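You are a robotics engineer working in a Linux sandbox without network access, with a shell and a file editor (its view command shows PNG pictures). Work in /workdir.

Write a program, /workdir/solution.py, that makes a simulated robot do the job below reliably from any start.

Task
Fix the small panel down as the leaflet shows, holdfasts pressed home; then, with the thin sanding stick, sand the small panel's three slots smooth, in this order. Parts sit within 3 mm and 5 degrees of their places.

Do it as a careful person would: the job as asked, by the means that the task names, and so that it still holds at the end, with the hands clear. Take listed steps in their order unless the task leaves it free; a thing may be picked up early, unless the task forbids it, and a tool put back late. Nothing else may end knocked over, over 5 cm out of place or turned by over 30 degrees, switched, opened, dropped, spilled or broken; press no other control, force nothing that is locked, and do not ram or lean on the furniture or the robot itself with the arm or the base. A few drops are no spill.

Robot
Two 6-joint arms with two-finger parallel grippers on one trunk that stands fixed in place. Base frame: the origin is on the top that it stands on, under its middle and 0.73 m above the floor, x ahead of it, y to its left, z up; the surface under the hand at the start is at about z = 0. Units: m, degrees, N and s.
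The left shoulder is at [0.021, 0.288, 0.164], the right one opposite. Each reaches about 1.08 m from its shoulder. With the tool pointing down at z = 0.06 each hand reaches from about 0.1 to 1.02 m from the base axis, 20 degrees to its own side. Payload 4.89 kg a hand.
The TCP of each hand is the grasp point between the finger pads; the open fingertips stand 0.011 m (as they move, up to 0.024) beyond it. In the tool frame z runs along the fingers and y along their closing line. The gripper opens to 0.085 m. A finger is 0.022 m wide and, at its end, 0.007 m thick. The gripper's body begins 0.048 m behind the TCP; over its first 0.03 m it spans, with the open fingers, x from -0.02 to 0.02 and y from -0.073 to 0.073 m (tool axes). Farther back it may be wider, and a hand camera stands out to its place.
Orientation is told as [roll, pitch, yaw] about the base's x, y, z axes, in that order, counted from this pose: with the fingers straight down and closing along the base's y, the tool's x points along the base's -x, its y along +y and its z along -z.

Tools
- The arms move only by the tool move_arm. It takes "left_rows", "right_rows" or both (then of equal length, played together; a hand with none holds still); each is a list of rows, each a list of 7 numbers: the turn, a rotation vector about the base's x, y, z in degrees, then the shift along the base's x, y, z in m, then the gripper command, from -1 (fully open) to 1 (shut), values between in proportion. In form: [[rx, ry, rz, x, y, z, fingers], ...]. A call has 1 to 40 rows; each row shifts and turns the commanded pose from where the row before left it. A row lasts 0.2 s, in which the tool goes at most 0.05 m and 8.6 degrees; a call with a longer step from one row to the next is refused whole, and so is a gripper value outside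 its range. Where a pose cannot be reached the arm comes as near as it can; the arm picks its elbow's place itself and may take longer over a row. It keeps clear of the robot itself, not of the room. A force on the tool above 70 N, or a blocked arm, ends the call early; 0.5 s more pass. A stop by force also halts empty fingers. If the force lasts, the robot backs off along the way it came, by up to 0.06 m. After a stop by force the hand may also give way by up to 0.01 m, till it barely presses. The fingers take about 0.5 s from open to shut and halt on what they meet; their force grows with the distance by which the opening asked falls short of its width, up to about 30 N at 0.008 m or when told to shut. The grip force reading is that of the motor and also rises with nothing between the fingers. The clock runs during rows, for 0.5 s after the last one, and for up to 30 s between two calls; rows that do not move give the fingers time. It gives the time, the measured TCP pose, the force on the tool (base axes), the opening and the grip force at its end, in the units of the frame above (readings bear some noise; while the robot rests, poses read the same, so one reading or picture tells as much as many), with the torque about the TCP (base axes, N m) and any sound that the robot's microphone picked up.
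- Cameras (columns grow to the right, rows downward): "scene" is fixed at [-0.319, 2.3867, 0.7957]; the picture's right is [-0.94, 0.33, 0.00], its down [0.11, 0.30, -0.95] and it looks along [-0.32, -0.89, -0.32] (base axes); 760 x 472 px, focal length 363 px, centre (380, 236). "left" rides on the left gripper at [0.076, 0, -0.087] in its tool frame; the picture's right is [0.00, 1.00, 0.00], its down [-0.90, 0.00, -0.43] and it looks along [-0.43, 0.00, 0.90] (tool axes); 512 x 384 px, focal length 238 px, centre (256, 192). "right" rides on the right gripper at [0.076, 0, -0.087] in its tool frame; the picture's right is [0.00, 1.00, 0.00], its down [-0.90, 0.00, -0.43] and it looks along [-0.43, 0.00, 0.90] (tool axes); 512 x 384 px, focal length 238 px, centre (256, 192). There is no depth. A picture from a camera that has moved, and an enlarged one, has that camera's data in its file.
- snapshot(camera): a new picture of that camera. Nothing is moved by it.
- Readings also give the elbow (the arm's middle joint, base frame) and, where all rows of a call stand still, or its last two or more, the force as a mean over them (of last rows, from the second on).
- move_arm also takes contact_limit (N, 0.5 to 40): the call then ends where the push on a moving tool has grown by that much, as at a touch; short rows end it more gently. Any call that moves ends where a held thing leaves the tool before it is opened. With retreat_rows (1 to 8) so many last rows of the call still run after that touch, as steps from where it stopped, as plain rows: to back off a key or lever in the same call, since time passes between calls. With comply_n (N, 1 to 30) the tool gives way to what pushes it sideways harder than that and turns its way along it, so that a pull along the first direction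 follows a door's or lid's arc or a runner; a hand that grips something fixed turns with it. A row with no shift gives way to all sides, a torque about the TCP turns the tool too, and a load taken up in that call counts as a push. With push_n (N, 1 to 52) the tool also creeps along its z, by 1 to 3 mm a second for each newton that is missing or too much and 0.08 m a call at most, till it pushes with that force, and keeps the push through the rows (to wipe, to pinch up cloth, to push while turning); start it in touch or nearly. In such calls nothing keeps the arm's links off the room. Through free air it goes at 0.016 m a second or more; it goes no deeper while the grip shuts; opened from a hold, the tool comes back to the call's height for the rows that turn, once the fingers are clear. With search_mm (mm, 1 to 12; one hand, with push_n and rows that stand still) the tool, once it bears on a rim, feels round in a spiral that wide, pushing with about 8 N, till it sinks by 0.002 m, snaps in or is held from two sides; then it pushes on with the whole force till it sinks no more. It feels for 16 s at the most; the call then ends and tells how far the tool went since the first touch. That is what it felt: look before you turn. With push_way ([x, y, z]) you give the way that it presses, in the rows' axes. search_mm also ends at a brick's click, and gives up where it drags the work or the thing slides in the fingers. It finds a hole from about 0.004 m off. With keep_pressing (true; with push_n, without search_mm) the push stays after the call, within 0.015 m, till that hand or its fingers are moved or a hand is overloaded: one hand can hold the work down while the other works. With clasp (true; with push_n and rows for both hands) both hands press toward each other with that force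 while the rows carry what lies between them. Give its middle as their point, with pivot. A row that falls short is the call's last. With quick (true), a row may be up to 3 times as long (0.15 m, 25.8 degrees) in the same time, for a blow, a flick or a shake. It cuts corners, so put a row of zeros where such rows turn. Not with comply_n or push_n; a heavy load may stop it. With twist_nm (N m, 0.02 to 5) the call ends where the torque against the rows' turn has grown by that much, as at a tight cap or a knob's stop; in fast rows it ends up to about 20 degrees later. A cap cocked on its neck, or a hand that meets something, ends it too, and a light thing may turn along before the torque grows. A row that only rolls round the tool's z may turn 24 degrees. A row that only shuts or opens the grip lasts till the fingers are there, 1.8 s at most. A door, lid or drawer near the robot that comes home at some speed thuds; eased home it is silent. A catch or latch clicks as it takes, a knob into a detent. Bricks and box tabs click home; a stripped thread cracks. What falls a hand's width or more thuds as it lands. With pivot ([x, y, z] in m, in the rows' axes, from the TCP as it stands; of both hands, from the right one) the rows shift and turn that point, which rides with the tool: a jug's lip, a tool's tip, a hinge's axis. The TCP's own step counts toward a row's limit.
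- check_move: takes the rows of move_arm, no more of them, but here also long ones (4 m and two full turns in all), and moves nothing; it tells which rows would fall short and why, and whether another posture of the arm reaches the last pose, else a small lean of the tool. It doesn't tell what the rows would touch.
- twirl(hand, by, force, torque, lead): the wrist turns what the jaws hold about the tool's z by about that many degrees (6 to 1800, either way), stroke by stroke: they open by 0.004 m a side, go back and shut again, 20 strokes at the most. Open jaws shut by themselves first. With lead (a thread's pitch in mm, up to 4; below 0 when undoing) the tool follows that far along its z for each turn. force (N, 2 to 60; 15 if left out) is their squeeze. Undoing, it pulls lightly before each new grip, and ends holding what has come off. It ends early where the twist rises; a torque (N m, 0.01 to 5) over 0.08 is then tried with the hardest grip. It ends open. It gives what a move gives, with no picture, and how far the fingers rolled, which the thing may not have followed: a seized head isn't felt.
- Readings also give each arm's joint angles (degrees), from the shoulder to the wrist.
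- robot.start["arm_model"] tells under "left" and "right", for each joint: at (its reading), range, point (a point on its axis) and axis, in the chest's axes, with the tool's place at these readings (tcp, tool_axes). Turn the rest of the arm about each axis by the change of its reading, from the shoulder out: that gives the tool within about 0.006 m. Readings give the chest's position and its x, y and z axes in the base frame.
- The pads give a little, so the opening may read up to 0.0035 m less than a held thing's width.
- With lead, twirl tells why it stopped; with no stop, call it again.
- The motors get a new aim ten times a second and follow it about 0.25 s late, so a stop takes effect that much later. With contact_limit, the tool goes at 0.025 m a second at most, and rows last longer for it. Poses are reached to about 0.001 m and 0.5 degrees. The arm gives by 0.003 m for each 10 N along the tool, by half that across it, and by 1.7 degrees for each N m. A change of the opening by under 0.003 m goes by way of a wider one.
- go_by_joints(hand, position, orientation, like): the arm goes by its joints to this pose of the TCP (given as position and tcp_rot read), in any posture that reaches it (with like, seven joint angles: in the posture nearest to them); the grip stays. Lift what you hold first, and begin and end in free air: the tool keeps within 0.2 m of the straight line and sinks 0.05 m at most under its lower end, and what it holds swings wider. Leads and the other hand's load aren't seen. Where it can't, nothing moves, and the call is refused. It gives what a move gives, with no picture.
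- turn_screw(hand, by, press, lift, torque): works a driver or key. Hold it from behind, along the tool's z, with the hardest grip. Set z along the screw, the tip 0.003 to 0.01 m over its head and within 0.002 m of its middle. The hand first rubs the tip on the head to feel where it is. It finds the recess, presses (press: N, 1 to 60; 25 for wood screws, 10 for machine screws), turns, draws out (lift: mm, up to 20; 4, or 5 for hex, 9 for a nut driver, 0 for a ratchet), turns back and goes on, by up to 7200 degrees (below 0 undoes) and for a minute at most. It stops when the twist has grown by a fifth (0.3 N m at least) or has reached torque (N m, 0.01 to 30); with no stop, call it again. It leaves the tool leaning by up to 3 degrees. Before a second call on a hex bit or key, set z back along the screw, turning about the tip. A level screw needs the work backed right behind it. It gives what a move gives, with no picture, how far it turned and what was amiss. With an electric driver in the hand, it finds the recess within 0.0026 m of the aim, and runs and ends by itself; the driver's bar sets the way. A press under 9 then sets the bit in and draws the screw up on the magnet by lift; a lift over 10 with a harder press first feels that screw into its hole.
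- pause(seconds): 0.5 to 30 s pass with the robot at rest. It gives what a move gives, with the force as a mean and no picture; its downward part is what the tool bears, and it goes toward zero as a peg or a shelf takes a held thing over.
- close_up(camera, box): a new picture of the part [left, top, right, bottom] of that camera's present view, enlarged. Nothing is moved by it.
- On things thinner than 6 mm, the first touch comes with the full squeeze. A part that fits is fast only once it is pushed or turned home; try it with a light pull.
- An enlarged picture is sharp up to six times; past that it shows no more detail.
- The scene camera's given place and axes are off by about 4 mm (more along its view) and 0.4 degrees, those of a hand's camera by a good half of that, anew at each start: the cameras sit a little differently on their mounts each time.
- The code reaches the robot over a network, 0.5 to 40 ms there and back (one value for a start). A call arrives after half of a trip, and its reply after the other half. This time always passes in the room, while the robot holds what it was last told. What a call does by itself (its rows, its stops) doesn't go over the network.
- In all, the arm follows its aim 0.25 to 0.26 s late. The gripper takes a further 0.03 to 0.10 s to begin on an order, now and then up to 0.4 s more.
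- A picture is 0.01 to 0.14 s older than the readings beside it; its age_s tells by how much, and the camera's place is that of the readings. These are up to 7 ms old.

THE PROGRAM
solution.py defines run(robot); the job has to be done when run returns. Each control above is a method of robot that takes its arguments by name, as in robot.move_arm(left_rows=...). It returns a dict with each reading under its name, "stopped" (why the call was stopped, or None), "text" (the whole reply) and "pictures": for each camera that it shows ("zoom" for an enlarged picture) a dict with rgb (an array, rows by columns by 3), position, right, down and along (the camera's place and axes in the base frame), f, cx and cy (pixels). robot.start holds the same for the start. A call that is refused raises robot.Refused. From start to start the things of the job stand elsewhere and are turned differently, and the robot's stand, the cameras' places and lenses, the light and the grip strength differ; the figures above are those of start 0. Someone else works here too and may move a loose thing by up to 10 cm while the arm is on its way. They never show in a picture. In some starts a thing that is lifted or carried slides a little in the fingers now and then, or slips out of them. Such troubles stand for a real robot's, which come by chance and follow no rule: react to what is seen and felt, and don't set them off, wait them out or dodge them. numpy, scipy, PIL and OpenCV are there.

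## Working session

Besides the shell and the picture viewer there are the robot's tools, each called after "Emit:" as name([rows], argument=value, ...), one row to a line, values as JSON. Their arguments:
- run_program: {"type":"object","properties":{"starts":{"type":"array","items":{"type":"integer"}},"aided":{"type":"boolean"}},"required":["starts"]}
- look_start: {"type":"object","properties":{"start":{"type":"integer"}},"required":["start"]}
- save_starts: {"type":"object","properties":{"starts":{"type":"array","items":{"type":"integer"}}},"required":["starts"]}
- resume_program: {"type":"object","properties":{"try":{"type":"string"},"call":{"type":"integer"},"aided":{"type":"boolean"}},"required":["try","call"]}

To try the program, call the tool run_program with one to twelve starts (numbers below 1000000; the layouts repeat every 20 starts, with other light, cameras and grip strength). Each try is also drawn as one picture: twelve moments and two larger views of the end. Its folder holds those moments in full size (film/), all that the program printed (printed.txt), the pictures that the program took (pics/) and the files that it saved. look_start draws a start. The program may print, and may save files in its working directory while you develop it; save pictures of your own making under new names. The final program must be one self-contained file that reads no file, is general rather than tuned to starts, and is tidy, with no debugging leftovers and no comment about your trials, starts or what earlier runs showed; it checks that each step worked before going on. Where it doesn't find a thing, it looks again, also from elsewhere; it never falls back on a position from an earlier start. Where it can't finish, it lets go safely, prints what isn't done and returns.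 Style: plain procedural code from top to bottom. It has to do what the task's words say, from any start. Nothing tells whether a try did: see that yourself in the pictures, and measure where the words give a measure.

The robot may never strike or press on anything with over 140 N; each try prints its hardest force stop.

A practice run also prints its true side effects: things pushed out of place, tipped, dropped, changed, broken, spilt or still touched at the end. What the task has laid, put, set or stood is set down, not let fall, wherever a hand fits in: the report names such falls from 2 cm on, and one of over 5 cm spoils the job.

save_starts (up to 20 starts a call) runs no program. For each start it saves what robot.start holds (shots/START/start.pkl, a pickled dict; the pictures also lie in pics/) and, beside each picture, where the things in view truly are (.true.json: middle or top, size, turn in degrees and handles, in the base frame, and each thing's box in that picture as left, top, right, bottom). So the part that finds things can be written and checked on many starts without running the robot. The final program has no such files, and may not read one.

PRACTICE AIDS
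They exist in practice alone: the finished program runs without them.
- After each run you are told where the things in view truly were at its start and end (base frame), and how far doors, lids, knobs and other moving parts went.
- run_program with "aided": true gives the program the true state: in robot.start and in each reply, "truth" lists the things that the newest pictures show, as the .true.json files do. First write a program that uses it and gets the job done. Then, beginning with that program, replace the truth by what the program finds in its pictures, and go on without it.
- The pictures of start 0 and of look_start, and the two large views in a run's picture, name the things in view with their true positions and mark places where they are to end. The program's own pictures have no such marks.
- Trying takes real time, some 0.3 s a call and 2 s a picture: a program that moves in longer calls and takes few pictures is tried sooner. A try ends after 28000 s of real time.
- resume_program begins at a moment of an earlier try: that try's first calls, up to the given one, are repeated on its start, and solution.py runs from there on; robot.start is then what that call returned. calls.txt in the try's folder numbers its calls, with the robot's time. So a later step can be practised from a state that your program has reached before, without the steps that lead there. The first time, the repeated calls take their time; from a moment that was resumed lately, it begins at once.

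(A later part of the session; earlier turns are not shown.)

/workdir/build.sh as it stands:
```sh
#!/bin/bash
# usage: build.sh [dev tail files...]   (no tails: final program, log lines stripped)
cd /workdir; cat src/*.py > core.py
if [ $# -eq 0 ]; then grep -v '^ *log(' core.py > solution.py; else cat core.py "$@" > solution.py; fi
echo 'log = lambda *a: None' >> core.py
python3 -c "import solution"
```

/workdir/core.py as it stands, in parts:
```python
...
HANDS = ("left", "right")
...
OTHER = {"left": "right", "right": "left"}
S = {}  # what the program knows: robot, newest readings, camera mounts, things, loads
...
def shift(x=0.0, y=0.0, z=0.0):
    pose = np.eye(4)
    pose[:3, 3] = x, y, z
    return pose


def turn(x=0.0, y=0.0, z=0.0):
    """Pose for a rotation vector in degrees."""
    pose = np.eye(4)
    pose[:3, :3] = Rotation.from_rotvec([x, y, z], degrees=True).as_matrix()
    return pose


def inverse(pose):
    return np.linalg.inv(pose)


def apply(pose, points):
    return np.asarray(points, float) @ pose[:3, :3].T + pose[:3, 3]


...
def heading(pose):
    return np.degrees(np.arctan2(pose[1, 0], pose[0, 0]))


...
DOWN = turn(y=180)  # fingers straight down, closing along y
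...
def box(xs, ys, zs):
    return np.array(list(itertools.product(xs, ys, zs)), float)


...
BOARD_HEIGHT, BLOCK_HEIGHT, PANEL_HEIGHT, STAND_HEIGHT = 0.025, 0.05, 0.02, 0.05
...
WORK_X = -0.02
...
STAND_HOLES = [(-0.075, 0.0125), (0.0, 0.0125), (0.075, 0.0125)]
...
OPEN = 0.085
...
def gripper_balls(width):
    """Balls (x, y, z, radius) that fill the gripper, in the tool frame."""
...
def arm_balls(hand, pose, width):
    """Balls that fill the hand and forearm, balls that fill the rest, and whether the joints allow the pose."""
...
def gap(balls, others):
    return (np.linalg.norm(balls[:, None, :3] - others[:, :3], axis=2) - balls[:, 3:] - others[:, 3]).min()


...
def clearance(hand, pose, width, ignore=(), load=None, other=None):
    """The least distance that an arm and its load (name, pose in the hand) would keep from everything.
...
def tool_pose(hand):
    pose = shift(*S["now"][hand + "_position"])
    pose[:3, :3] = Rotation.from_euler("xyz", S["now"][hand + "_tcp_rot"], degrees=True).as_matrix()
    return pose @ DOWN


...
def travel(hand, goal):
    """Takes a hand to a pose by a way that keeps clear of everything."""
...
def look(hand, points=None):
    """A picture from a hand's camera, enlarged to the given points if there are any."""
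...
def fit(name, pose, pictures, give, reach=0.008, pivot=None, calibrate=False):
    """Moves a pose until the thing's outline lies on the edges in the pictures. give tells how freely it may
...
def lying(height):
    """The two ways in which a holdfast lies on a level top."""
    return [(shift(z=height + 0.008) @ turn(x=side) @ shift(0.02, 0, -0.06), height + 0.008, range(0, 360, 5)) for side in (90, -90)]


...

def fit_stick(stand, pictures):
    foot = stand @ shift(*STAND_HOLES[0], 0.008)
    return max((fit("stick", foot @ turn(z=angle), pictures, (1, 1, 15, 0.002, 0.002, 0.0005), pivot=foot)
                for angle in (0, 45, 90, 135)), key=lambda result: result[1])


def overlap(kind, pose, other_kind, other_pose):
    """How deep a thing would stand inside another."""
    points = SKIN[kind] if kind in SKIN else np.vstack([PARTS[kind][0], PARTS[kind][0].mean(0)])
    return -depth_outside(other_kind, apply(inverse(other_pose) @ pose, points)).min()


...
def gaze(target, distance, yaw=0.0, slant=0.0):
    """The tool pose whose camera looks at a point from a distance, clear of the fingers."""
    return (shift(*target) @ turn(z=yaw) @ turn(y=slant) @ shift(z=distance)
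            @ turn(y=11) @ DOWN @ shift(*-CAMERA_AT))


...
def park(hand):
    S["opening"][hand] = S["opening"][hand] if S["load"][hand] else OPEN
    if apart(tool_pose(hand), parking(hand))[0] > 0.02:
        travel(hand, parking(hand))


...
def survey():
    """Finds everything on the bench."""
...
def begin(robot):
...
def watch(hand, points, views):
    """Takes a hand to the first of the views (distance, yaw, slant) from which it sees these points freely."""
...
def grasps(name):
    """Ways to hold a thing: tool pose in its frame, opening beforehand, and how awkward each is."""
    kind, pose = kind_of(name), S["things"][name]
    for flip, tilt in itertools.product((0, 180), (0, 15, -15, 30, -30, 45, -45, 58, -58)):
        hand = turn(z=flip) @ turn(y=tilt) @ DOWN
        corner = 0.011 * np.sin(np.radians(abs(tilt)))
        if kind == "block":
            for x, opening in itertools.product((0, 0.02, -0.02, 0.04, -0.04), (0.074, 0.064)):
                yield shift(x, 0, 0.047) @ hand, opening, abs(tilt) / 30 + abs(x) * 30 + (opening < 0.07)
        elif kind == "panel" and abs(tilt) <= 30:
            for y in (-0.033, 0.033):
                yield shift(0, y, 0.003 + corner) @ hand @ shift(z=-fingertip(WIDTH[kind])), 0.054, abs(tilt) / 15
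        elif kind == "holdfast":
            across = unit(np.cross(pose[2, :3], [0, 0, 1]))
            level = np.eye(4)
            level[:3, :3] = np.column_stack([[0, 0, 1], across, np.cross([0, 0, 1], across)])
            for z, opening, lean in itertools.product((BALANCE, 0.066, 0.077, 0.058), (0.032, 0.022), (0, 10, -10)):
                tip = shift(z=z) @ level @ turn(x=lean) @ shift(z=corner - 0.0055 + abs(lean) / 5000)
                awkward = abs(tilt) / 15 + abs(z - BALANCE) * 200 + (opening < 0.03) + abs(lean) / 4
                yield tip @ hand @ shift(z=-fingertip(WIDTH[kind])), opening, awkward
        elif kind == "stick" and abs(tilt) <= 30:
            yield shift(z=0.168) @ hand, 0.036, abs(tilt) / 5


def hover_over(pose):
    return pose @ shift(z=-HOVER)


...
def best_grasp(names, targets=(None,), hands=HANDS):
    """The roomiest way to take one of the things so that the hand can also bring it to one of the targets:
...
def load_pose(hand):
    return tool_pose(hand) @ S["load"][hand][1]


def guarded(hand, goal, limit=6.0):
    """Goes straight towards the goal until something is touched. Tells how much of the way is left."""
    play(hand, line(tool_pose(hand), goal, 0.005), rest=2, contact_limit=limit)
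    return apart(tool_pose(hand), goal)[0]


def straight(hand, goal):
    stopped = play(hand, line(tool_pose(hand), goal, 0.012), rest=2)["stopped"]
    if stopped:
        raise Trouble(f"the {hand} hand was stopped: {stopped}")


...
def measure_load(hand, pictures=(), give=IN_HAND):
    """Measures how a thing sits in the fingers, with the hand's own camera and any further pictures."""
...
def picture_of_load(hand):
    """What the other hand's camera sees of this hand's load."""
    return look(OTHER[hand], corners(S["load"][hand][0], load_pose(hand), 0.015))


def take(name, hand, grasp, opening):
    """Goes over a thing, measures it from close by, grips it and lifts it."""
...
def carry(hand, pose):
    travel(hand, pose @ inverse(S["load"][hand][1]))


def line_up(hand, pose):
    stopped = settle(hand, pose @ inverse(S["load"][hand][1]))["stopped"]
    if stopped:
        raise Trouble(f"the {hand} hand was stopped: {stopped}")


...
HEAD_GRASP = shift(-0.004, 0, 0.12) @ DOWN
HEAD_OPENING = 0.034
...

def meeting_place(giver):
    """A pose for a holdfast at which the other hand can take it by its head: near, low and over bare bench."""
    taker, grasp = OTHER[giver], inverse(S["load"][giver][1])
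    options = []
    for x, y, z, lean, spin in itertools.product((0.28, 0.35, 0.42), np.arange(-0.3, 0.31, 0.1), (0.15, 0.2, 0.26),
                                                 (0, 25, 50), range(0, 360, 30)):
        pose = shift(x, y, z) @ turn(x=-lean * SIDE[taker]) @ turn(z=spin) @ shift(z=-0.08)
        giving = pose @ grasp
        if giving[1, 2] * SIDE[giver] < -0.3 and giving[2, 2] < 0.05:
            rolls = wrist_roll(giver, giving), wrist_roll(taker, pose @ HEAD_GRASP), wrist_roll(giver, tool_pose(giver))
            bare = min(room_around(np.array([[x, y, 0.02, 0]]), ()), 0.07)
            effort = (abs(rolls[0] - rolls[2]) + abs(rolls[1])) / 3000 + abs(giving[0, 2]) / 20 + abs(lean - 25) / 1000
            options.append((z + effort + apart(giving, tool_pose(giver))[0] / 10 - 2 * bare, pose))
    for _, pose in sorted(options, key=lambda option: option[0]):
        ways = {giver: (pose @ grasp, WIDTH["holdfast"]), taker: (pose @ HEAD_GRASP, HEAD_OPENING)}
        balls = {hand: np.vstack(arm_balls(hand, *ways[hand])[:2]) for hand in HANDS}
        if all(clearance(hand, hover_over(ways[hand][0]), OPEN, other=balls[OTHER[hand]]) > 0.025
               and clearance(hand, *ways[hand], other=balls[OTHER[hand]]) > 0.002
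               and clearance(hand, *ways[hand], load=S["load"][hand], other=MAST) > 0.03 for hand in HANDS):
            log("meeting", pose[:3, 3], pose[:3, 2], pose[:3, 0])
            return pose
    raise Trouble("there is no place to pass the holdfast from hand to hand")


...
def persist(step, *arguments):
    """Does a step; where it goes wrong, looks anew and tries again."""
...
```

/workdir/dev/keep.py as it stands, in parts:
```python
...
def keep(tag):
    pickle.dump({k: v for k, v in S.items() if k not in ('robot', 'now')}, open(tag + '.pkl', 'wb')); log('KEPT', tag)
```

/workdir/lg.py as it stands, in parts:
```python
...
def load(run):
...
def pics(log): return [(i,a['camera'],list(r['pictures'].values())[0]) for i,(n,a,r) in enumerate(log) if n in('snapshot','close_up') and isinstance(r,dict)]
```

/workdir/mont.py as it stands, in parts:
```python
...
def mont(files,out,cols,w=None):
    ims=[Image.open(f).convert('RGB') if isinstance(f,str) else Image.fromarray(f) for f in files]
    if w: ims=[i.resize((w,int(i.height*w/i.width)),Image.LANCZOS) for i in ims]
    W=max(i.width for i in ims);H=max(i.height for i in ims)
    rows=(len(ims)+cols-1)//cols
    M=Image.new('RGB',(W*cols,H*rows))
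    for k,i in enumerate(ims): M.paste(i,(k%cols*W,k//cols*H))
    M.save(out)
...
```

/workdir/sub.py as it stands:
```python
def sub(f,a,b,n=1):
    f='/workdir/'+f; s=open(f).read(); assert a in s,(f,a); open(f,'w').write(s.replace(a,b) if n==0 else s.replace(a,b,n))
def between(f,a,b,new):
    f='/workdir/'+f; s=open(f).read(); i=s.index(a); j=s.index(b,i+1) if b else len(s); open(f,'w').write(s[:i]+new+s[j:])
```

```bash
cd /workdir; for f in dev/keep.py dev/rec.py dev/res.py dev/t2.py dev/t3.py dev/t4.py lv.sh state.sh sh.py sub.py off.py lg.py; do echo "## $f"; cat $f; done
```

```text
## dev/keep.py

import pickle
def keep(tag):
    pickle.dump({k: v for k, v in S.items() if k not in ('robot', 'now')}, open(tag + '.pkl', 'wb')); log('KEPT', tag)
## dev/rec.py


import pickle as _pk, time as _time, traceback as _tb
class _Rec:
    def __init__(s, robot):
        s.r = robot; s.start = robot.start; s.Refused = robot.Refused; s.f = open('log.pkl', 'wb'); s.n = 0
        s.put('start', {}, robot.start)
    def put(s, name, a, r):
        r = dict(r) if isinstance(r, dict) else r
        if isinstance(r, dict) and r.get('pictures'):
            r['pictures'] = {k: dict(v, rgb=cv2.imencode('.png', v['rgb'])[1]) for k, v in r['pictures'].items()}
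        _pk.dump((name, a, r), s.f); s.f.flush()
    def __getattr__(s, name):
        def f(**a):
            s.n += 1
            try: r = getattr(s.r, name)(**a)
            except s.r.Refused as e:
                s.put(name, a, 'REFUSED ' + str(e)); raise
            s.put(name, a, r); return r
        return f
_logf = []
def log(*a):
    if not _logf: _logf.append(open('dev.txt', 'w'))
    np.set_printoptions(precision=4, suppress=True, linewidth=200)
    print('[%s]' % getattr(S.get('robot'), 'n', ''), *a, file=_logf[0], flush=True)
_run = run
def run(robot):
    try: _run(_Rec(robot))
    except Exception:
        log(_tb.format_exc()); print('CRASH', _tb.format_exc()[-300:])
## dev/res.py

import base64
def resume(robot):
    S.update(pickle.loads(base64.b64decode(STATE))); S.update(robot=robot, now=robot.start)
## dev/t2.py

def hold():
    name, hand, grasp, opening, _ = best_grasp(loose('holdfast'))
    take(name, hand, grasp, opening)
    place = meeting_place(hand); log('place', place)
    hand = hand_over(hand, place)
    target = min(seats('holdfast'), key=lambda p: -SIDE[hand] * p[1, 3])
    park(OTHER[hand])
    carry(hand, shift(z=0.085) @ target)
    measure_load(hand, [picture_of_load(hand)], BY_THE_HEAD)
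    line_up(hand, shift(z=0.085) @ target)
    straight(hand, shift(z=-0.055) @ tool_pose(hand))
    measure_load(hand, [picture_of_load(hand)], BY_THE_HEAD)
    S['hand'] = hand; S['target'] = target
    keep('above')
    lower(hand, target, 0.028)
    picture_of_load(hand)
    for n in (5, 10, 20, 30, 40, 50):
        play(hand, [tool_pose(hand)], rest=7, push_n=n); log('pushed', n, difference(target, load_pose(hand)))
    picture_of_load(hand); look(hand)
    guarded(hand, shift(z=0.03) @ tool_pose(hand), 60 - 20)
    picture_of_load(hand); look(hand)
def run(robot):
    begin(robot); survey(); keep('survey')
    for kind in ('block', 'block', 'panel'):
        if not persist(set_part, kind): break
    for h in HANDS: park(h)
    keep('panel')
    persist(hold)
## dev/t3.py

def run(robot):
    resume(robot)
    persist(set_holdfast); keep('one')
    persist(set_holdfast)
    for h in HANDS: park(h)
    keep('two')
## dev/t4.py

def run(robot):
    resume(robot)
    name, hand, grasp, opening, _ = best_grasp(['stick'], hands=['left'])
    hover = hover_over(S['things']['stick'] @ grasp)
    pics = []
    for side in (-0.08, 0.08, 0):
        travel(hand, hover @ shift(y=side)); pics.append(picture_of(hand, 'stick'))
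    foot = S['things']['stick']
    res = [fit('stick', foot @ turn(z=a), pics, FREEDOM['stick'], pivot=foot) for a in range(0, 180, 30)]
    log([(round(heading(p)), round(s, 2)) for p, s in res])
    S['things']['stick'] = max(res, key=lambda r: r[1])[0]
    name, hand, grasp, opening, _ = best_grasp(['stick'], hands=['left'])
    take(name, hand, grasp, opening)
    straight(hand, shift(z=0.06) @ tool_pose(hand))
    P = S['things']['board'] @ shift(WORK_X, 0, BLOCK_HEIGHT)
    T = P @ shift(0, -0.066, 0.06) @ turn(z=0 if S['load'][hand][1][0, 0] < 0 else 180)
    carry(hand, T)
    travel('right', gaze(apply(P, (0, -0.055, 0.01)), 0.3, -90, 42))
    measure_load(hand, [picture_of_load(hand)])
    line_up(hand, T)
    look('right', apply(P, box((-0.05, 0.05), (-0.055,), (0, 0.02))))
    straight(hand, shift(z=-0.09) @ tool_pose(hand))
    measure_load(hand, [picture_of_load(hand)])
    log(S['now'].get('truth'))
    keep('in')
## lv.sh
#!/bin/bash
# lv.sh run from [to] [all]: log view without plain moves
f=$(ls -d /workdir/runs/$1* | tail -1)/dev.txt
awk -F'[][]' -v a=$2 -v b=${3:-99999} '{if ($0 ~ /^\[[0-9]+\]/) n=$2} n>=a && n<=b' $f | if [ -z "$4" ]; then grep -v "guess\|\] travel" | grep -v "^.[0-9]*.  *\(left\|right\) [0-9]* {} .*w [0-9.]* *$"; else cat; fi | sed 's/array//g;s/np.float64//g;s/; the commanded pose[^'"'"']*//;s/the force on the tool changed by as much as was asked/contact/;s/  */ /g' | cut -c1-260
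## state.sh
#!/bin/bash
echo "STATE = '$(base64 -w0 $(ls -d /workdir/runs/$1*|tail -1)/$2.pkl)'" > /workdir/dev/state.py
## sh.py
import sys
from lg import *
from mont import mont
# usage: sh.py run cols width idx...  (idx: call numbers, or -n for last n pictures)
l=load(sys.argv[1]); P=pics(l); a=sys.argv[4:]
sel=P[int(a[0]):] if a[0][0]=='-' else [p for p in P if str(p[0]) in a]
print([(p[0],p[1]) for p in sel]); mont([p[2]['rgb'] for p in sel],'v/a.png',int(sys.argv[2]),int(sys.argv[3]) or None)
## sub.py
def sub(f,a,b,n=1):
    f='/workdir/'+f; s=open(f).read(); assert a in s,(f,a); open(f,'w').write(s.replace(a,b) if n==0 else s.replace(a,b,n))
def between(f,a,b,new):
    f='/workdir/'+f; s=open(f).read(); i=s.index(a); j=s.index(b,i+1) if b else len(s); open(f,'w').write(s[:i]+new+s[j:])
## off.py
from lg import *
import core as C, numpy as np, time
from ds import truth_of
from core import S
np.set_printoptions(precision=4,suppress=True,linewidth=200)
def init(l):
    st=l[0][2]
    S.update(now=st,things={},opening={h:C.OPEN for h in C.HANDS},mount={h:np.eye(4) for h in C.HANDS})
    S["shoulder"]={h:np.add(st["arm_model"][h]["point"][0],st["chest position"]) for h in C.HANDS}
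def prepared(l,only=None):
    out={}
    for i,(n,a,r) in enumerate(l):
        if not isinstance(r,dict): continue
        if 'left_position' in r: S['now']=r
        if n in('snapshot','close_up') and (only is None or i in only):
            raw=list(r['pictures'].values())[0]; p=C.prepare(a['camera'],raw); p['rgb']=raw['rgb']; p['tool']={h:C.tool_pose(h) for h in C.HANDS}; out[i]=p
    return out
def draw(p,items,k=2,reach=0.0025,mask=True):
    im=p['rgb'].copy()
    if mask: im[p['free']<0.99]=(im[p['free']<0.99]*0.7+[0,0,70]).astype(np.uint8)
    im=cv2.resize(im,None,fx=k,fy=k,interpolation=cv2.INTER_CUBIC)
    for kind,pose in items:
        pts,n,e,cl,sc=C.find_edges(kind,pose,p,reach)
        if not len(pts): continue
        uv=C.project(p,C.apply(pose,pts))
        for a,b,c in zip(uv,e,cl):
            a=tuple(np.rint((a+.5)*k-.5).astype(int)); b=tuple(np.rint((b+.5)*k-.5).astype(int))
            if c: cv2.line(im,a,b,(255,255,0),1)
            cv2.circle(im,a,1,(0,255,0) if c else (255,0,0),-1)
    return im
def survey(s):
    l=load(glob.glob(f'runs/00[567]_start{s}')[0]); init(l); return list(prepared(l).values()),truth_of(l)
## lg.py
import pickle,cv2,glob,numpy as np
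def load(run):
    out=[]
    with open(run+'/log.pkl','rb') as f:
        while True:
            try: n,a,r=pickle.load(f)
            except (EOFError,pickle.UnpicklingError): break
            if isinstance(r,dict) and r.get('pictures'):
                for v in r['pictures'].values(): v['rgb']=cv2.imdecode(v['rgb'],-1)
            out.append((n,a,r))
    return out
def pics(log): return [(i,a['camera'],list(r['pictures'].values())[0]) for i,(n,a,r) in enumerate(log) if n in('snapshot','close_up') and isinstance(r,dict)]
```

View /workdir/start0/pics/000_scene.png

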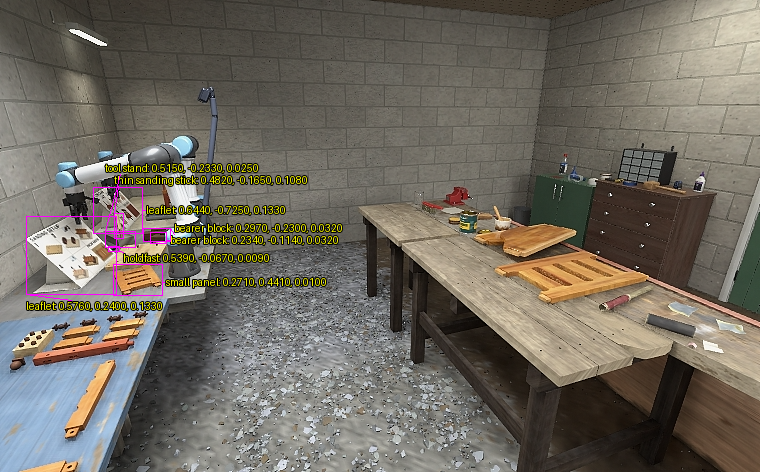

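```bash
cd /workdir; ls -la v | head -80; ls runs/002_start0 runs/003_start0 runs/004_start0 runs/013_start0; ls pics | head
```

```text
total 4608
drwxr-xr-x 2 agent agent    4096 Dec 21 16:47 .
drwxr-xr-x 9 agent agent    4096 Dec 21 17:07 ..
-rw-r--r-- 1 agent agent 2014349 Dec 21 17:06 a.png
-rw-r--r-- 1 agent agent 2012746 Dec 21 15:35 b.png
-rw-r--r-- 1 agent agent  596535 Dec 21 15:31 c.png
-rw-r--r-- 1 agent agent    2159 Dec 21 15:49 things0.pkl
-rw-r--r-- 1 agent agent    1987 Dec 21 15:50 things1.pkl
-rw-r--r-- 1 agent agent    2159 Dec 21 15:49 things10.pkl
-rw-r--r-- 1 agent agent    1987 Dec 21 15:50 things11.pkl
-rw-r--r-- 1 agent agent    1817 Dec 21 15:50 things12.pkl
-rw-r--r-- 1 agent agent    1987 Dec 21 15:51 things13.pkl
-rw-r--r-- 1 agent agent    2159 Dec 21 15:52 things14.pkl
-rw-r--r-- 1 agent agent    2159 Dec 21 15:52 things15.pkl
-rw-r--r-- 1 agent agent    1987 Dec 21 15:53 things16.pkl
-rw-r--r-- 1 agent agent    2159 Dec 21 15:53 things17.pkl
-rw-r--r-- 1 agent agent    2159 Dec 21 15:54 things18.pkl
-rw-r--r-- 1 agent agent    2159 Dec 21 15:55 things19.pkl
-rw-r--r-- 1 agent agent    2159 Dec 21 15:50 things2.pkl
-rw-r--r-- 1 agent agent    2159 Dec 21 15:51 things3.pkl
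-rw-r--r-- 1 agent agent    1987 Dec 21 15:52 things4.pkl
-rw-r--r-- 1 agent agent    1987 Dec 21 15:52 things5.pkl
-rw-r--r-- 1 agent agent    1987 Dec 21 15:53 things6.pkl
-rw-r--r-- 1 agent agent    2159 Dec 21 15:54 things7.pkl
-rw-r--r-- 1 agent agent    2159 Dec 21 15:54 things8.pkl
-rw-r--r-- 1 agent agent    1987 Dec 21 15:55 things9.pkl
runs/002_start0:
blocks.pkl
board.pkl
calls.txt
film.png
leaf.pkl
panel.pkl
printed.txt
solution.py

runs/003_start0:
calls.txt
cell0.pkl
cell1.pkl
cell2.pkl
cell3.pkl
cell4.pkl
cell5.pkl
film.png
hb.pkl
hb1.pkl
hb2.pkl
hb3.pkl
hs.pkl
hs1.pkl
hs2.pkl
hs3.pkl
leaf.pkl
printed.txt
pside.pkl
pside1.pkl
pside2.pkl
solution.py
st.pkl
st1.pkl
st2.pkl
st3.pkl
top0.pkl
top0_0.pkl
top0_1.pkl
top0_2.pkl
top0_3.pkl
top0_4.pkl
top0_5.pkl
top1.pkl
top1_0.pkl
top1_1.pkl
top1_2.pkl
top1_3.pkl
top1_4.pkl
top1_5.pkl

runs/004_start0:
cal0.pkl
cal0_0.pkl
cal0_1.pkl
cal1.pkl
cal1_0.pkl
cal1_1.pkl
cal2.pkl
cal2_0.pkl
cal2_1.pkl
cal3.pkl
cal3_0.pkl
cal3_1.pkl
calls.txt
film.png
g0_-10.pkl
g90_-10.pkl
own-10.pkl
own-3.pkl
own3.pkl
own7.pkl
printed.txt
solution.py
z0_-10.pkl
z0_-3.pkl
z0_3.pkl
z0_7.pkl
z90_-10.pkl

runs/013_start0:
calls.txt
dev.txt
film
film.png
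log.pkl
pics
printed.txt
solution.py
```

```bash
cd /workdir; cat mont.py; python3 -c "
import pickle,cv2,numpy as np
from mont import mont
ims=[]
for r in ('002','003'):
    d=pickle.load(open(f'runs/{r}_start0/leaf.pkl','rb'))
    print(type(d), d.keys() if isinstance(d,dict) else len(d))
    ims.append(d['rgb'] if 'rgb' in d else None)
    print(ims[-1].shape)
mont(ims,'v/a.png',2,800)
"
```

```text
import sys
from PIL import Image
def mont(files,out,cols,w=None):
    ims=[Image.open(f).convert('RGB') if isinstance(f,str) else Image.fromarray(f) for f in files]
    if w: ims=[i.resize((w,int(i.height*w/i.width)),Image.LANCZOS) for i in ims]
    W=max(i.width for i in ims);H=max(i.height for i in ims)
    rows=(len(ims)+cols-1)//cols
    M=Image.new('RGB',(W*cols,H*rows))
    for k,i in enumerate(ims): M.paste(i,(k%cols*W,k//cols*H))
    M.save(out)
if __name__=='__main__':
    mont(sys.argv[4:],sys.argv[1],int(sys.argv[2]),int(sys.argv[3]) or None)
<class 'tuple'> 2Traceback (most recent call last):
  File "<string>", line 9, in <module>
    print(ims[-1].shape)
          ^^^^^^^^^^^^^
AttributeError: 'NoneType' object has no attribute 'shape'
```

View /workdir/v/a.png

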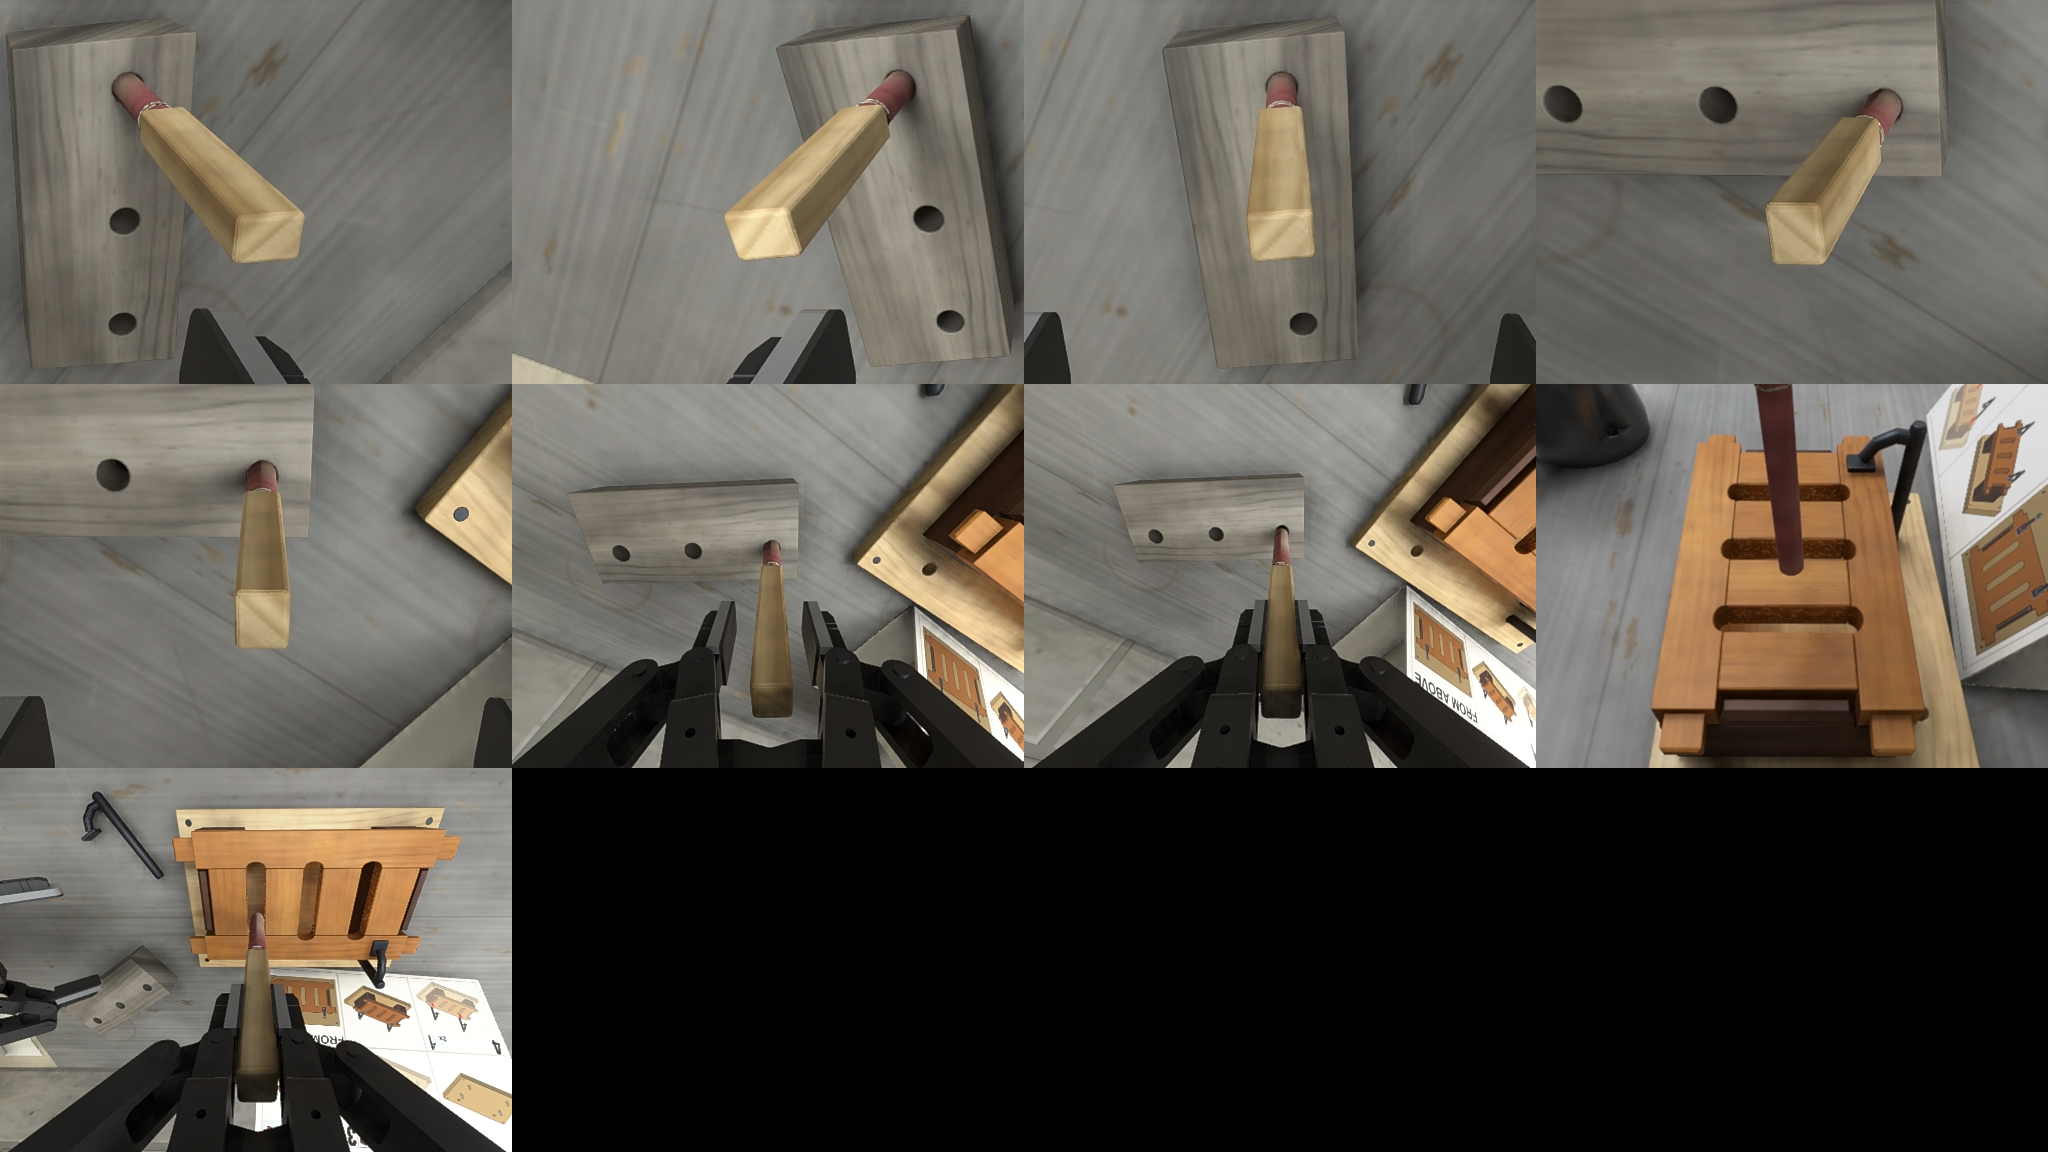

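```bash
cd /workdir; python3 -c "
import pickle,cv2,numpy as np
from mont import mont
ims=[]
for r in ('002','003'):
    d=pickle.load(open(f'runs/{r}_start0/leaf.pkl','rb'))
    for e in d:
        if isinstance(e,dict) and 'rgb' in e: ims.append(e['rgb'])
        elif isinstance(e,np.ndarray) and e.ndim==3: ims.append(e)
mont(ims,'v/a.png',2,700)
"
```

```text
(no output)
```

View /workdir/v/a.png

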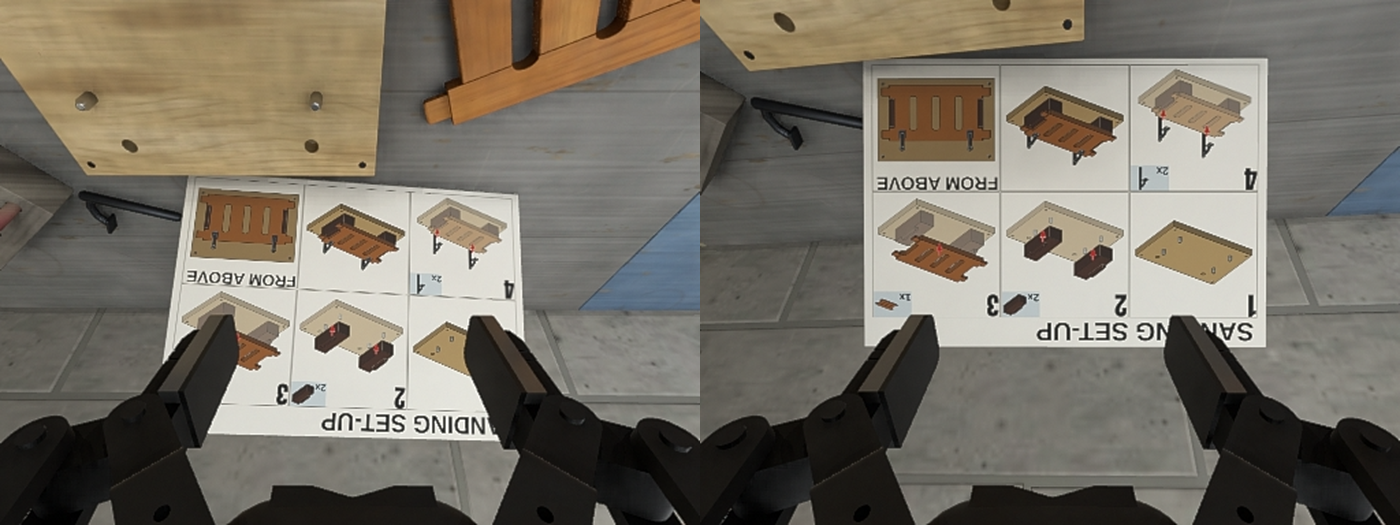

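```bash
cd /workdir; python3 -c "
import pickle,cv2,numpy as np
from mont import mont
ims=[]
for k in range(6):
    d=pickle.load(open(f'runs/003_start0/cell{k}.pkl','rb'))
    for e in d:
        if isinstance(e,dict) and 'rgb' in e: ims.append(e['rgb'])
        elif isinstance(e,np.ndarray) and e.ndim==3: ims.append(e)
ims=[np.rot90(i,2).copy() for i in ims]
from PIL import Image
s=np.array(Image.open('shots/0/pics/000_scene.png').convert('RGB')) if __import__('os').path.exists('shots/0/pics/000_scene.png') else np.array(Image.open('start0/pics/000_scene.png').convert('RGB'))
ims.append(cv2.resize(s[170:290,20:180],(512,384),interpolation=cv2.INTER_CUBIC))
from lg import *
l=load('runs/005_start0'); P=pics(l)
ims.append(P[3][2]['rgb'])
mont(ims,'v/a.png',4,480)
"
```

```text
(no output)
```

View /workdir/v/a.png

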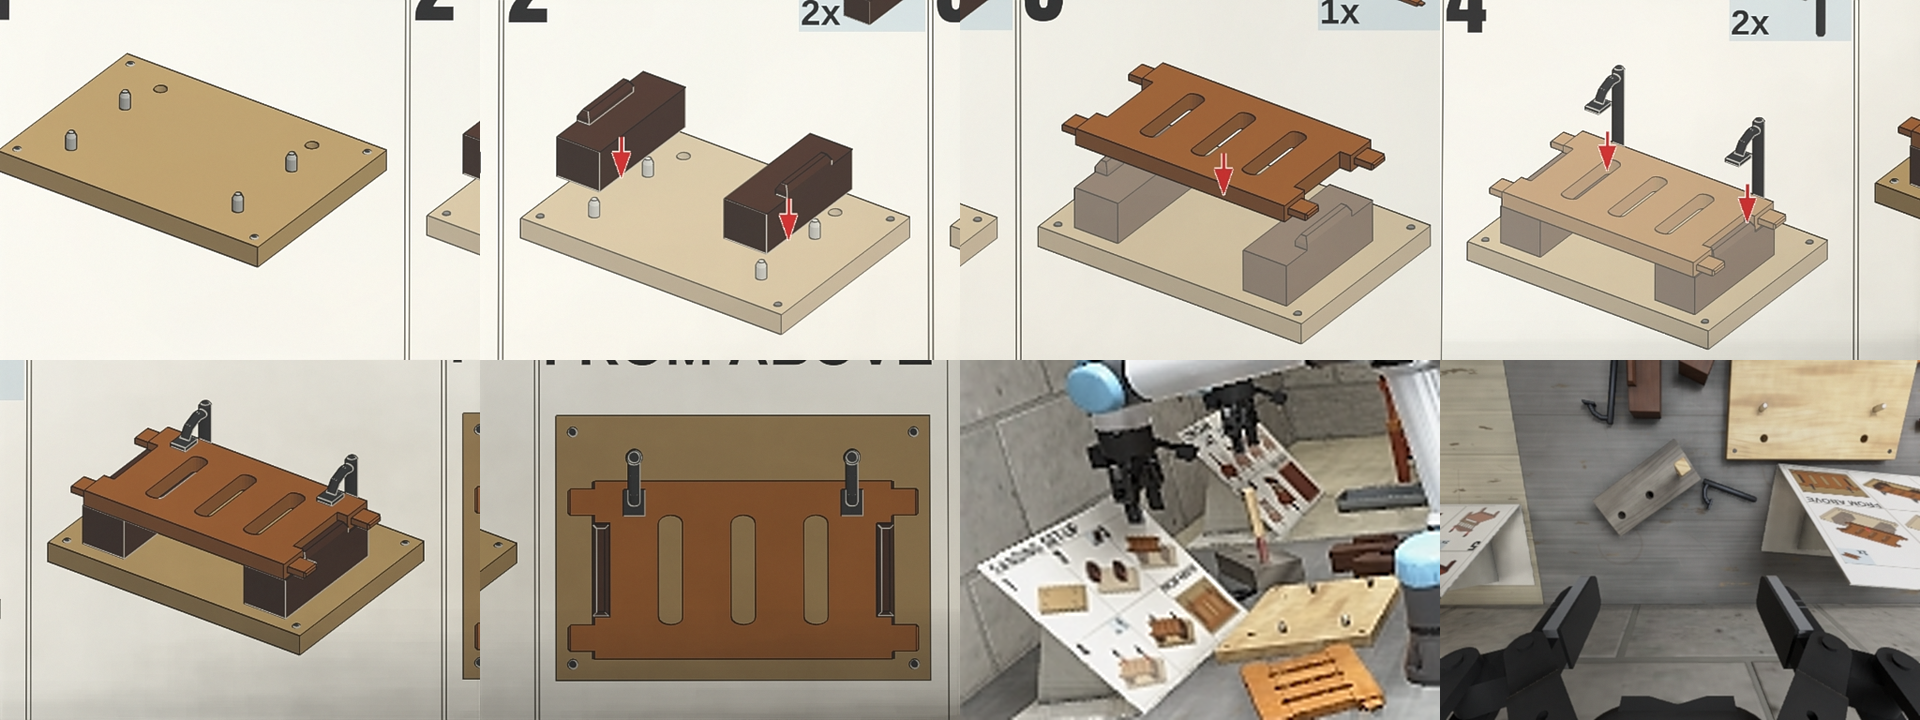

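```bash
cd /workdir; ./lv.sh 013 0 999 all | tail -32; cat t5.py; cat ds.py
```

```text
[14] left 5 {} [ 0.4816 -0.1647 0.2665] F [-1. 0. -0.6] w 0.085 ['stops so far: 1, the hardest at 70 N']
[15] check stick 0.82 (([ 0.1704, -1.2445, -2.8502]), ([0.0047, 0.0004, 0.0004]))
[16] left 4 {} [ 0.4815 -0.1648 0.2663] F [ 0.6 -1.2 0.6] w 0.0368 ['stops so far: 1, the hardest at 70 N']
[17] left 3 {} [ 0.4813 -0.1656 0.2676] F [-0.8 -0.4 0. ] w 0.0368 ['stops so far: 1, the hardest at 70 N']
[18] left 3 {} [ 0.4813 -0.1656 0.2675] F [ 0.2 -0.9 0. ] w 0.0368 ['stops so far: 1, the hardest at 70 N']
[19] left 3 {} [ 0.4802 -0.1652 0.2666] F [-0.3 0.6 0.1] w 0.0368 ['stops so far: 1, the hardest at 70 N']
[20] left 3 {} [ 0.4812 -0.1655 0.2665] F [ 1.2 -0.1 -0.3] w 0.0368 ['stops so far: 1, the hardest at 70 N']
[21] left 20 {'contact_limit': 4.0} [ 0.4829 -0.1662 0.1766] F [ 1. 0.2 -0.3] w 0.0368 ['stops so far: 1, the hardest at 70 N']
[22] left 3 {} [ 0.4831 -0.1651 0.1766] F [0.5 1.1 0.1] w 0.0368 ['stops so far: 1, the hardest at 70 N']
[23] left 3 {} [ 0.4831 -0.1652 0.1777] F [ 0.3 -0.3 0.7] w 0.0368 ['stops so far: 1, the hardest at 70 N']
[24] left 3 {} [ 0.483 -0.1657 0.1772] F [-0.4 0.3 0.3] w 0.0368 ['stops so far: 1, the hardest at 70 N']
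[25] before closing 0.7457627118644068
[26] left 4 {} [ 0.4829 -0.1657 0.1774] F [-0.5 0.7 1.4] w 0.0153 ['stops so far: 1, the hardest at 70 N']
[27] left 7 {} [ 0.4832 -0.1653 0.2275] F [-0.8 0.3 0. ] w 0.0153 ['stops so far: 1, the hardest at 70 N']
[28] in hand stick 0.82 (([-2.7888, 5.8308, 0.3372]), ([-0.0061, -0.0029, -0. ]))
[29] left 7 {} [ 0.4829 -0.1663 0.2865] F [-0.3 -0.2 -0.4] w 0.0153 ['stops so far: 1, the hardest at 70 N']
[30] travel left [0.3031 0.0323 0.3029] margin 0.03 rows 8 top 0.3029007799465445 ends 0.1018522700099996 0.07980712692045287
[31] left 10 {} [0.3032 0.0327 0.3032] F [-0.2 -1. 0.8] w 0.0151 ['stops so far: 1, the hardest at 70 N']
[32] travel right [ 0.3155 -0.135 0.1949] margin 0.03 rows 16 top 0.386992270124174 ends 0.10185227000999957 0.07625280037635922
[33] right 18 {} [ 0.3159 -0.1347 0.1961] F [ 0.2 -0.4 0.3] w 0.0851 ['stops so far: 1, the hardest at 70 N']
[35] in hand stick 0.29 (([ 0.2205, 20.416 , -0.2073]), ([-0.0515, 0.0009, 0.0114]))
[35] Traceback (most recent call last):
 File "solution.py", line 1240, in run
 try: _run(_Rec(robot))
 ~~~~^^^^^^^^^^^^^
 File "solution.py", line 1206, in run
 measure_load(hand, [picture_of_load(hand)])
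 ~~~~~~~~~~~~^^^^^^^^^^^^^^^^^^^^^^^^^^^^^^^
 File "solution.py", line 922, in measure_load
 raise Trouble(f"the {kind_of(name)} does not sit in the fingers as it should")
<run_path>.Trouble: the stick does not sit in the fingers as it should

from off import *
import sys
l=load('runs/005_start0'); init(l); S['load']={h:None for h in C.HANDS}
def desc(b):
    if b is None: return 'NONE'
    n,h,g,o,t=b; p=S['things'][n]@g
    return '%s %s tilt%d room%.0f awk%.1f'%(n[:3],h[0],np.degrees(np.arccos(-p[2,2])),S['room'][0]*1000,S['room'][1])
for s in range(20):
    S['things'],S['mount']=pickle.load(open(f'v/things{s}.pkl','rb')); T=S['things']; B=T['board']; t=time.time()
    out=[]
    targets=[B@C.shift(C.WORK_X,0.11),B@C.shift(C.WORK_X,-0.11)@C.turn(z=180)]
    names=[n for n in T if n.startswith('block')]
    while names:
        b=C.best_grasp(names,targets); out.append(desc(b))
        if b is None: b=C.best_grasp(names); out.append('any:'+desc(b)); break
        names.remove(b[0]); T[b[0]]=b[4]; targets=[x for x in targets if x is not b[4]]
    P=B@C.shift(C.WORK_X,0,0.05)
    b=C.best_grasp(['panel'],[P,P@C.turn(z=180)]); out.append(desc(b)); T['panel']=P
    names=[n for n in T if n.startswith('hold')]
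    while names:
        b=C.best_grasp(names); out.append(desc(b))
        if b is None: break
        names.remove(b[0]); del T[b[0]]
    out.append(desc(C.best_grasp(['stick'],[P@C.shift(0,0,-0.03)])))
    print(s,' | '.join(out),'%.0fs'%(time.time()-t),flush=True)
from lg import *
import core as C, numpy as np, re
def truth_of(l):
    T={}
    for n,a,r in l:
        if isinstance(r,dict):
            for o in r.get('truth',[]): T[(o['name'],tuple(o['centre']))]=o
    return list(T.values())
def survey(s):
    l=load(glob.glob(f'runs/00[567]_start{s}')[0]); return l,truth_of(l)
```

```bash
cd /workdir; python3 - <<'E'
from sub import *
sub('src/5_handling.py','''        balls = {hand: np.vstack(arm_balls(hand, *ways[hand])[:2]) for hand in HANDS}
        if all(clearance(hand, hover_over(ways[hand][0]), OPEN, other=balls[OTHER[hand]]) > 0.025
               and clearance(hand, *ways[hand], other=balls[OTHER[hand]]) > 0.002
''','''        balls = {hand: np.vstack(arm_balls(hand, *ways[hand])[:2]) for hand in HANDS}
        if all(clearance(hand, hover_over(ways[hand][0]), OPEN, other=balls[OTHER[hand]]) > 0.02
               and clearance(hand, *ways[hand], other=balls[OTHER[hand]][len(gripper_balls(OPEN)):]) > 0.015
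''')
sub('src/5_handling.py','''def meeting_place(giver):''','''def can_pass(grasp):
    """Whether a hand with this grasp leaves the other room to take a holdfast by its head."""
    hands = [gripper_balls(0.03), gripper_balls(HEAD_OPENING)]
    for balls, pose in zip(hands, (grasp, HEAD_GRASP)):
        balls[:, :3] = apply(pose, balls[:, :3])
    return min(gap(a[a[:, 3] > 0.01], b) for a, b in (hands, hands[::-1])) > 0.006 and gap(*hands) > 0.002


def meeting_place(giver):''')
sub('src/5_handling.py','''            yield shift(z=0.168) @ hand, 0.036, abs(tilt) / 5''','''            for quarter in (0, 90):
                yield shift(z=0.158) @ turn(z=quarter) @ hand, 0.038, abs(tilt) / 5 + quarter / 200''')
between('src/3_vision.py','def fit_stick','def overlap','''def fit_stick(stand, pictures):
    foot = stand @ shift(*STAND_HOLES[0], 0.008) @ turn(z=90)
    return fit("stick", foot, pictures, (1, 1, 5, 0.002, 0.002, 0.0005), pivot=foot)


''')
E
cat > dev/t5.py <<'E'

def run(robot):
    begin(robot); survey(); keep('survey')
    for kind in ('block', 'block', 'panel'):
        if not persist(set_part, kind): return
    for h in HANDS: park(h)
    keep('panel')
    persist(set_holdfast); persist(set_holdfast)
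    for h in HANDS: park(h)
    keep('fixed')
    P = S['things']['board'] @ shift(WORK_X, 0, BLOCK_HEIGHT)
    name, hand, grasp, opening, _ = best_grasp(['stick'], hands=['left'])
    take(name, hand, grasp, opening)
    straight(hand, shift(z=0.04) @ tool_pose(hand))
    G = S['load'][hand][1]
    flat = turn(z=90 * round(heading(inverse(G) @ inverse(DOWN)) / 90))
    T = P @ shift(0, -0.066, 0.04) @ inverse(flat)
    watch(OTHER[hand], apply(load_pose(hand), [[0, 0, 0], [0, 0, 0.12]]), [(d, y, s) for s in (55, 45) for d in (0.3, 0.38) for y in (-90, -60, -120, -30)])
    measure_load(hand, [picture_of_load(hand)])
    park(OTHER[hand])
    carry(hand, T)
    travel('right', gaze(apply(P, (0, -0.055, 0.01)), 0.3, -90, 42))
    line_up(hand, T)
    picture_of_load(hand)
    look('right', apply(P, box((-0.05, 0.05), (-0.055,), (0, 0.02))))
    guarded(hand, shift(z=-0.07) @ tool_pose(hand), 4)
    picture_of_load(hand)
    keep('in')
E
./build.sh dev/keep.py dev/t5.py dev/rec.py; python3 - <<'E'
import core as C, numpy as np
from core import *
S['things']={'holdfast':lying(0)[0][0]}
import collections
d=collections.defaultdict(list)
for g,o,a in grasps('holdfast'):
    if o>0.03 and abs(g[1,2])>0.999*np.hypot(g[0,2],g[1,2]): d[round(np.degrees(np.arcsin(g[2,2])))].append((round(g[2,3]+g[2,2]*0.02,3),int(can_pass(g))))
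for k in sorted(d): print(k,d[k])
E
```

```text
-58 [(np.float64(0.076), 0), (np.float64(0.07), 0), (np.float64(0.081), 0), (np.float64(0.062), 0), (np.float64(0.076), 0), (np.float64(0.07), 0), (np.float64(0.081), 0), (np.float64(0.062), 0)]
-45 [(np.float64(0.075), 0), (np.float64(0.069), 0), (np.float64(0.08), 0), (np.float64(0.061), 0), (np.float64(0.075), 0), (np.float64(0.069), 0), (np.float64(0.08), 0), (np.float64(0.061), 0)]
-30 [(np.float64(0.074), 0), (np.float64(0.068), 0), (np.float64(0.079), 0), (np.float64(0.06), 1), (np.float64(0.074), 0), (np.float64(0.068), 0), (np.float64(0.079), 0), (np.float64(0.06), 0)]
-15 [(np.float64(0.073), 1), (np.float64(0.067), 1), (np.float64(0.078), 1), (np.float64(0.059), 1), (np.float64(0.073), 1), (np.float64(0.067), 1), (np.float64(0.078), 1), (np.float64(0.059), 1)]
0 [(np.float64(0.072), 1), (np.float64(0.066), 1), (np.float64(0.077), 1), (np.float64(0.058), 1), (np.float64(0.072), 1), (np.float64(0.066), 1), (np.float64(0.077), 1), (np.float64(0.058), 1)]
15 [(np.float64(0.071), 1), (np.float64(0.065), 1), (np.float64(0.076), 1), (np.float64(0.057), 1), (np.float64(0.071), 1), (np.float64(0.065), 1), (np.float64(0.076), 1), (np.float64(0.057), 1)]
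30 [(np.float64(0.07), 1), (np.float64(0.064), 1), (np.float64(0.075), 1), (np.float64(0.056), 1), (np.float64(0.07), 1), (np.float64(0.064), 1), (np.float64(0.075), 1), (np.float64(0.056), 1)]
45 [(np.float64(0.069), 1), (np.float64(0.063), 1), (np.float64(0.074), 1), (np.float64(0.055), 1), (np.float64(0.069), 1), (np.float64(0.063), 1), (np.float64(0.074), 1), (np.float64(0.055), 1)]
58 [(np.float64(0.068), 1), (np.float64(0.062), 1), (np.float64(0.073), 1), (np.float64(0.054), 1), (np.float64(0.068), 1), (np.float64(0.062), 1), (np.float64(0.073), 1), (np.float64(0.054), 1)]
```

Emit:
run_program(starts=[0])

```text
start 0: the program ran to its end; ended at 740 s after 498 calls; force stops 0; side effects: none; picture: runs/014_start0/film.png
truly, at the start (base frame, m): bearer block middle [0.234, -0.114, 0.032], turned -112.0 degrees; bearer block middle [0.297, -0.23, 0.032], turned -91.0 degrees; small panel middle [0.271, 0.441, 0.01], turned -68.0 degrees; holdfast middle [0.539, -0.067, 0.009], turned 161.0 degrees; holdfast middle [0.324, -0.32, 0.009], turned -99.0 degrees; thin sanding stick middle [0.482, -0.165, 0.108], turned -132.0 degrees; leaflet middle [0.576, 0.24, 0.133], turned -95.0 degrees; tool stand middle [0.515, -0.233, 0.025], turned -55.0 degrees; leaflet middle [0.644, -0.725, 0.133], turned -90.0 degrees
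truly, at the end (base frame, m): bearer block middle [0.315, 0.206, 0.057], turned 90.0 degrees; bearer block middle [0.315, -0.012, 0.057], turned -90.0 degrees; small panel middle [0.315, 0.097, 0.085], turned -90.0 degrees; holdfast middle [0.394, -0.001, 0.067], turned -91.0 degrees; holdfast middle [0.394, 0.196, 0.067], turned -91.0 degrees; thin sanding stick middle [0.315, 0.031, 0.142], turned -64.0 degrees; tool stand middle [0.515, -0.234, 0.025], turned -55.0 degrees; leaflet middle [0.576, 0.24, 0.133], turned -95.0 degrees
Trouble: the holdfast is not between the fingers
Trouble: the right hand did not get through: stopped in row 16 (right hand): the held thing left the tool; the commanded pose is now the measured one
Trouble: the right hand did not get through: stopped in row 15 (right hand): the held thing left the tool; the commanded pose is now the measured one
```

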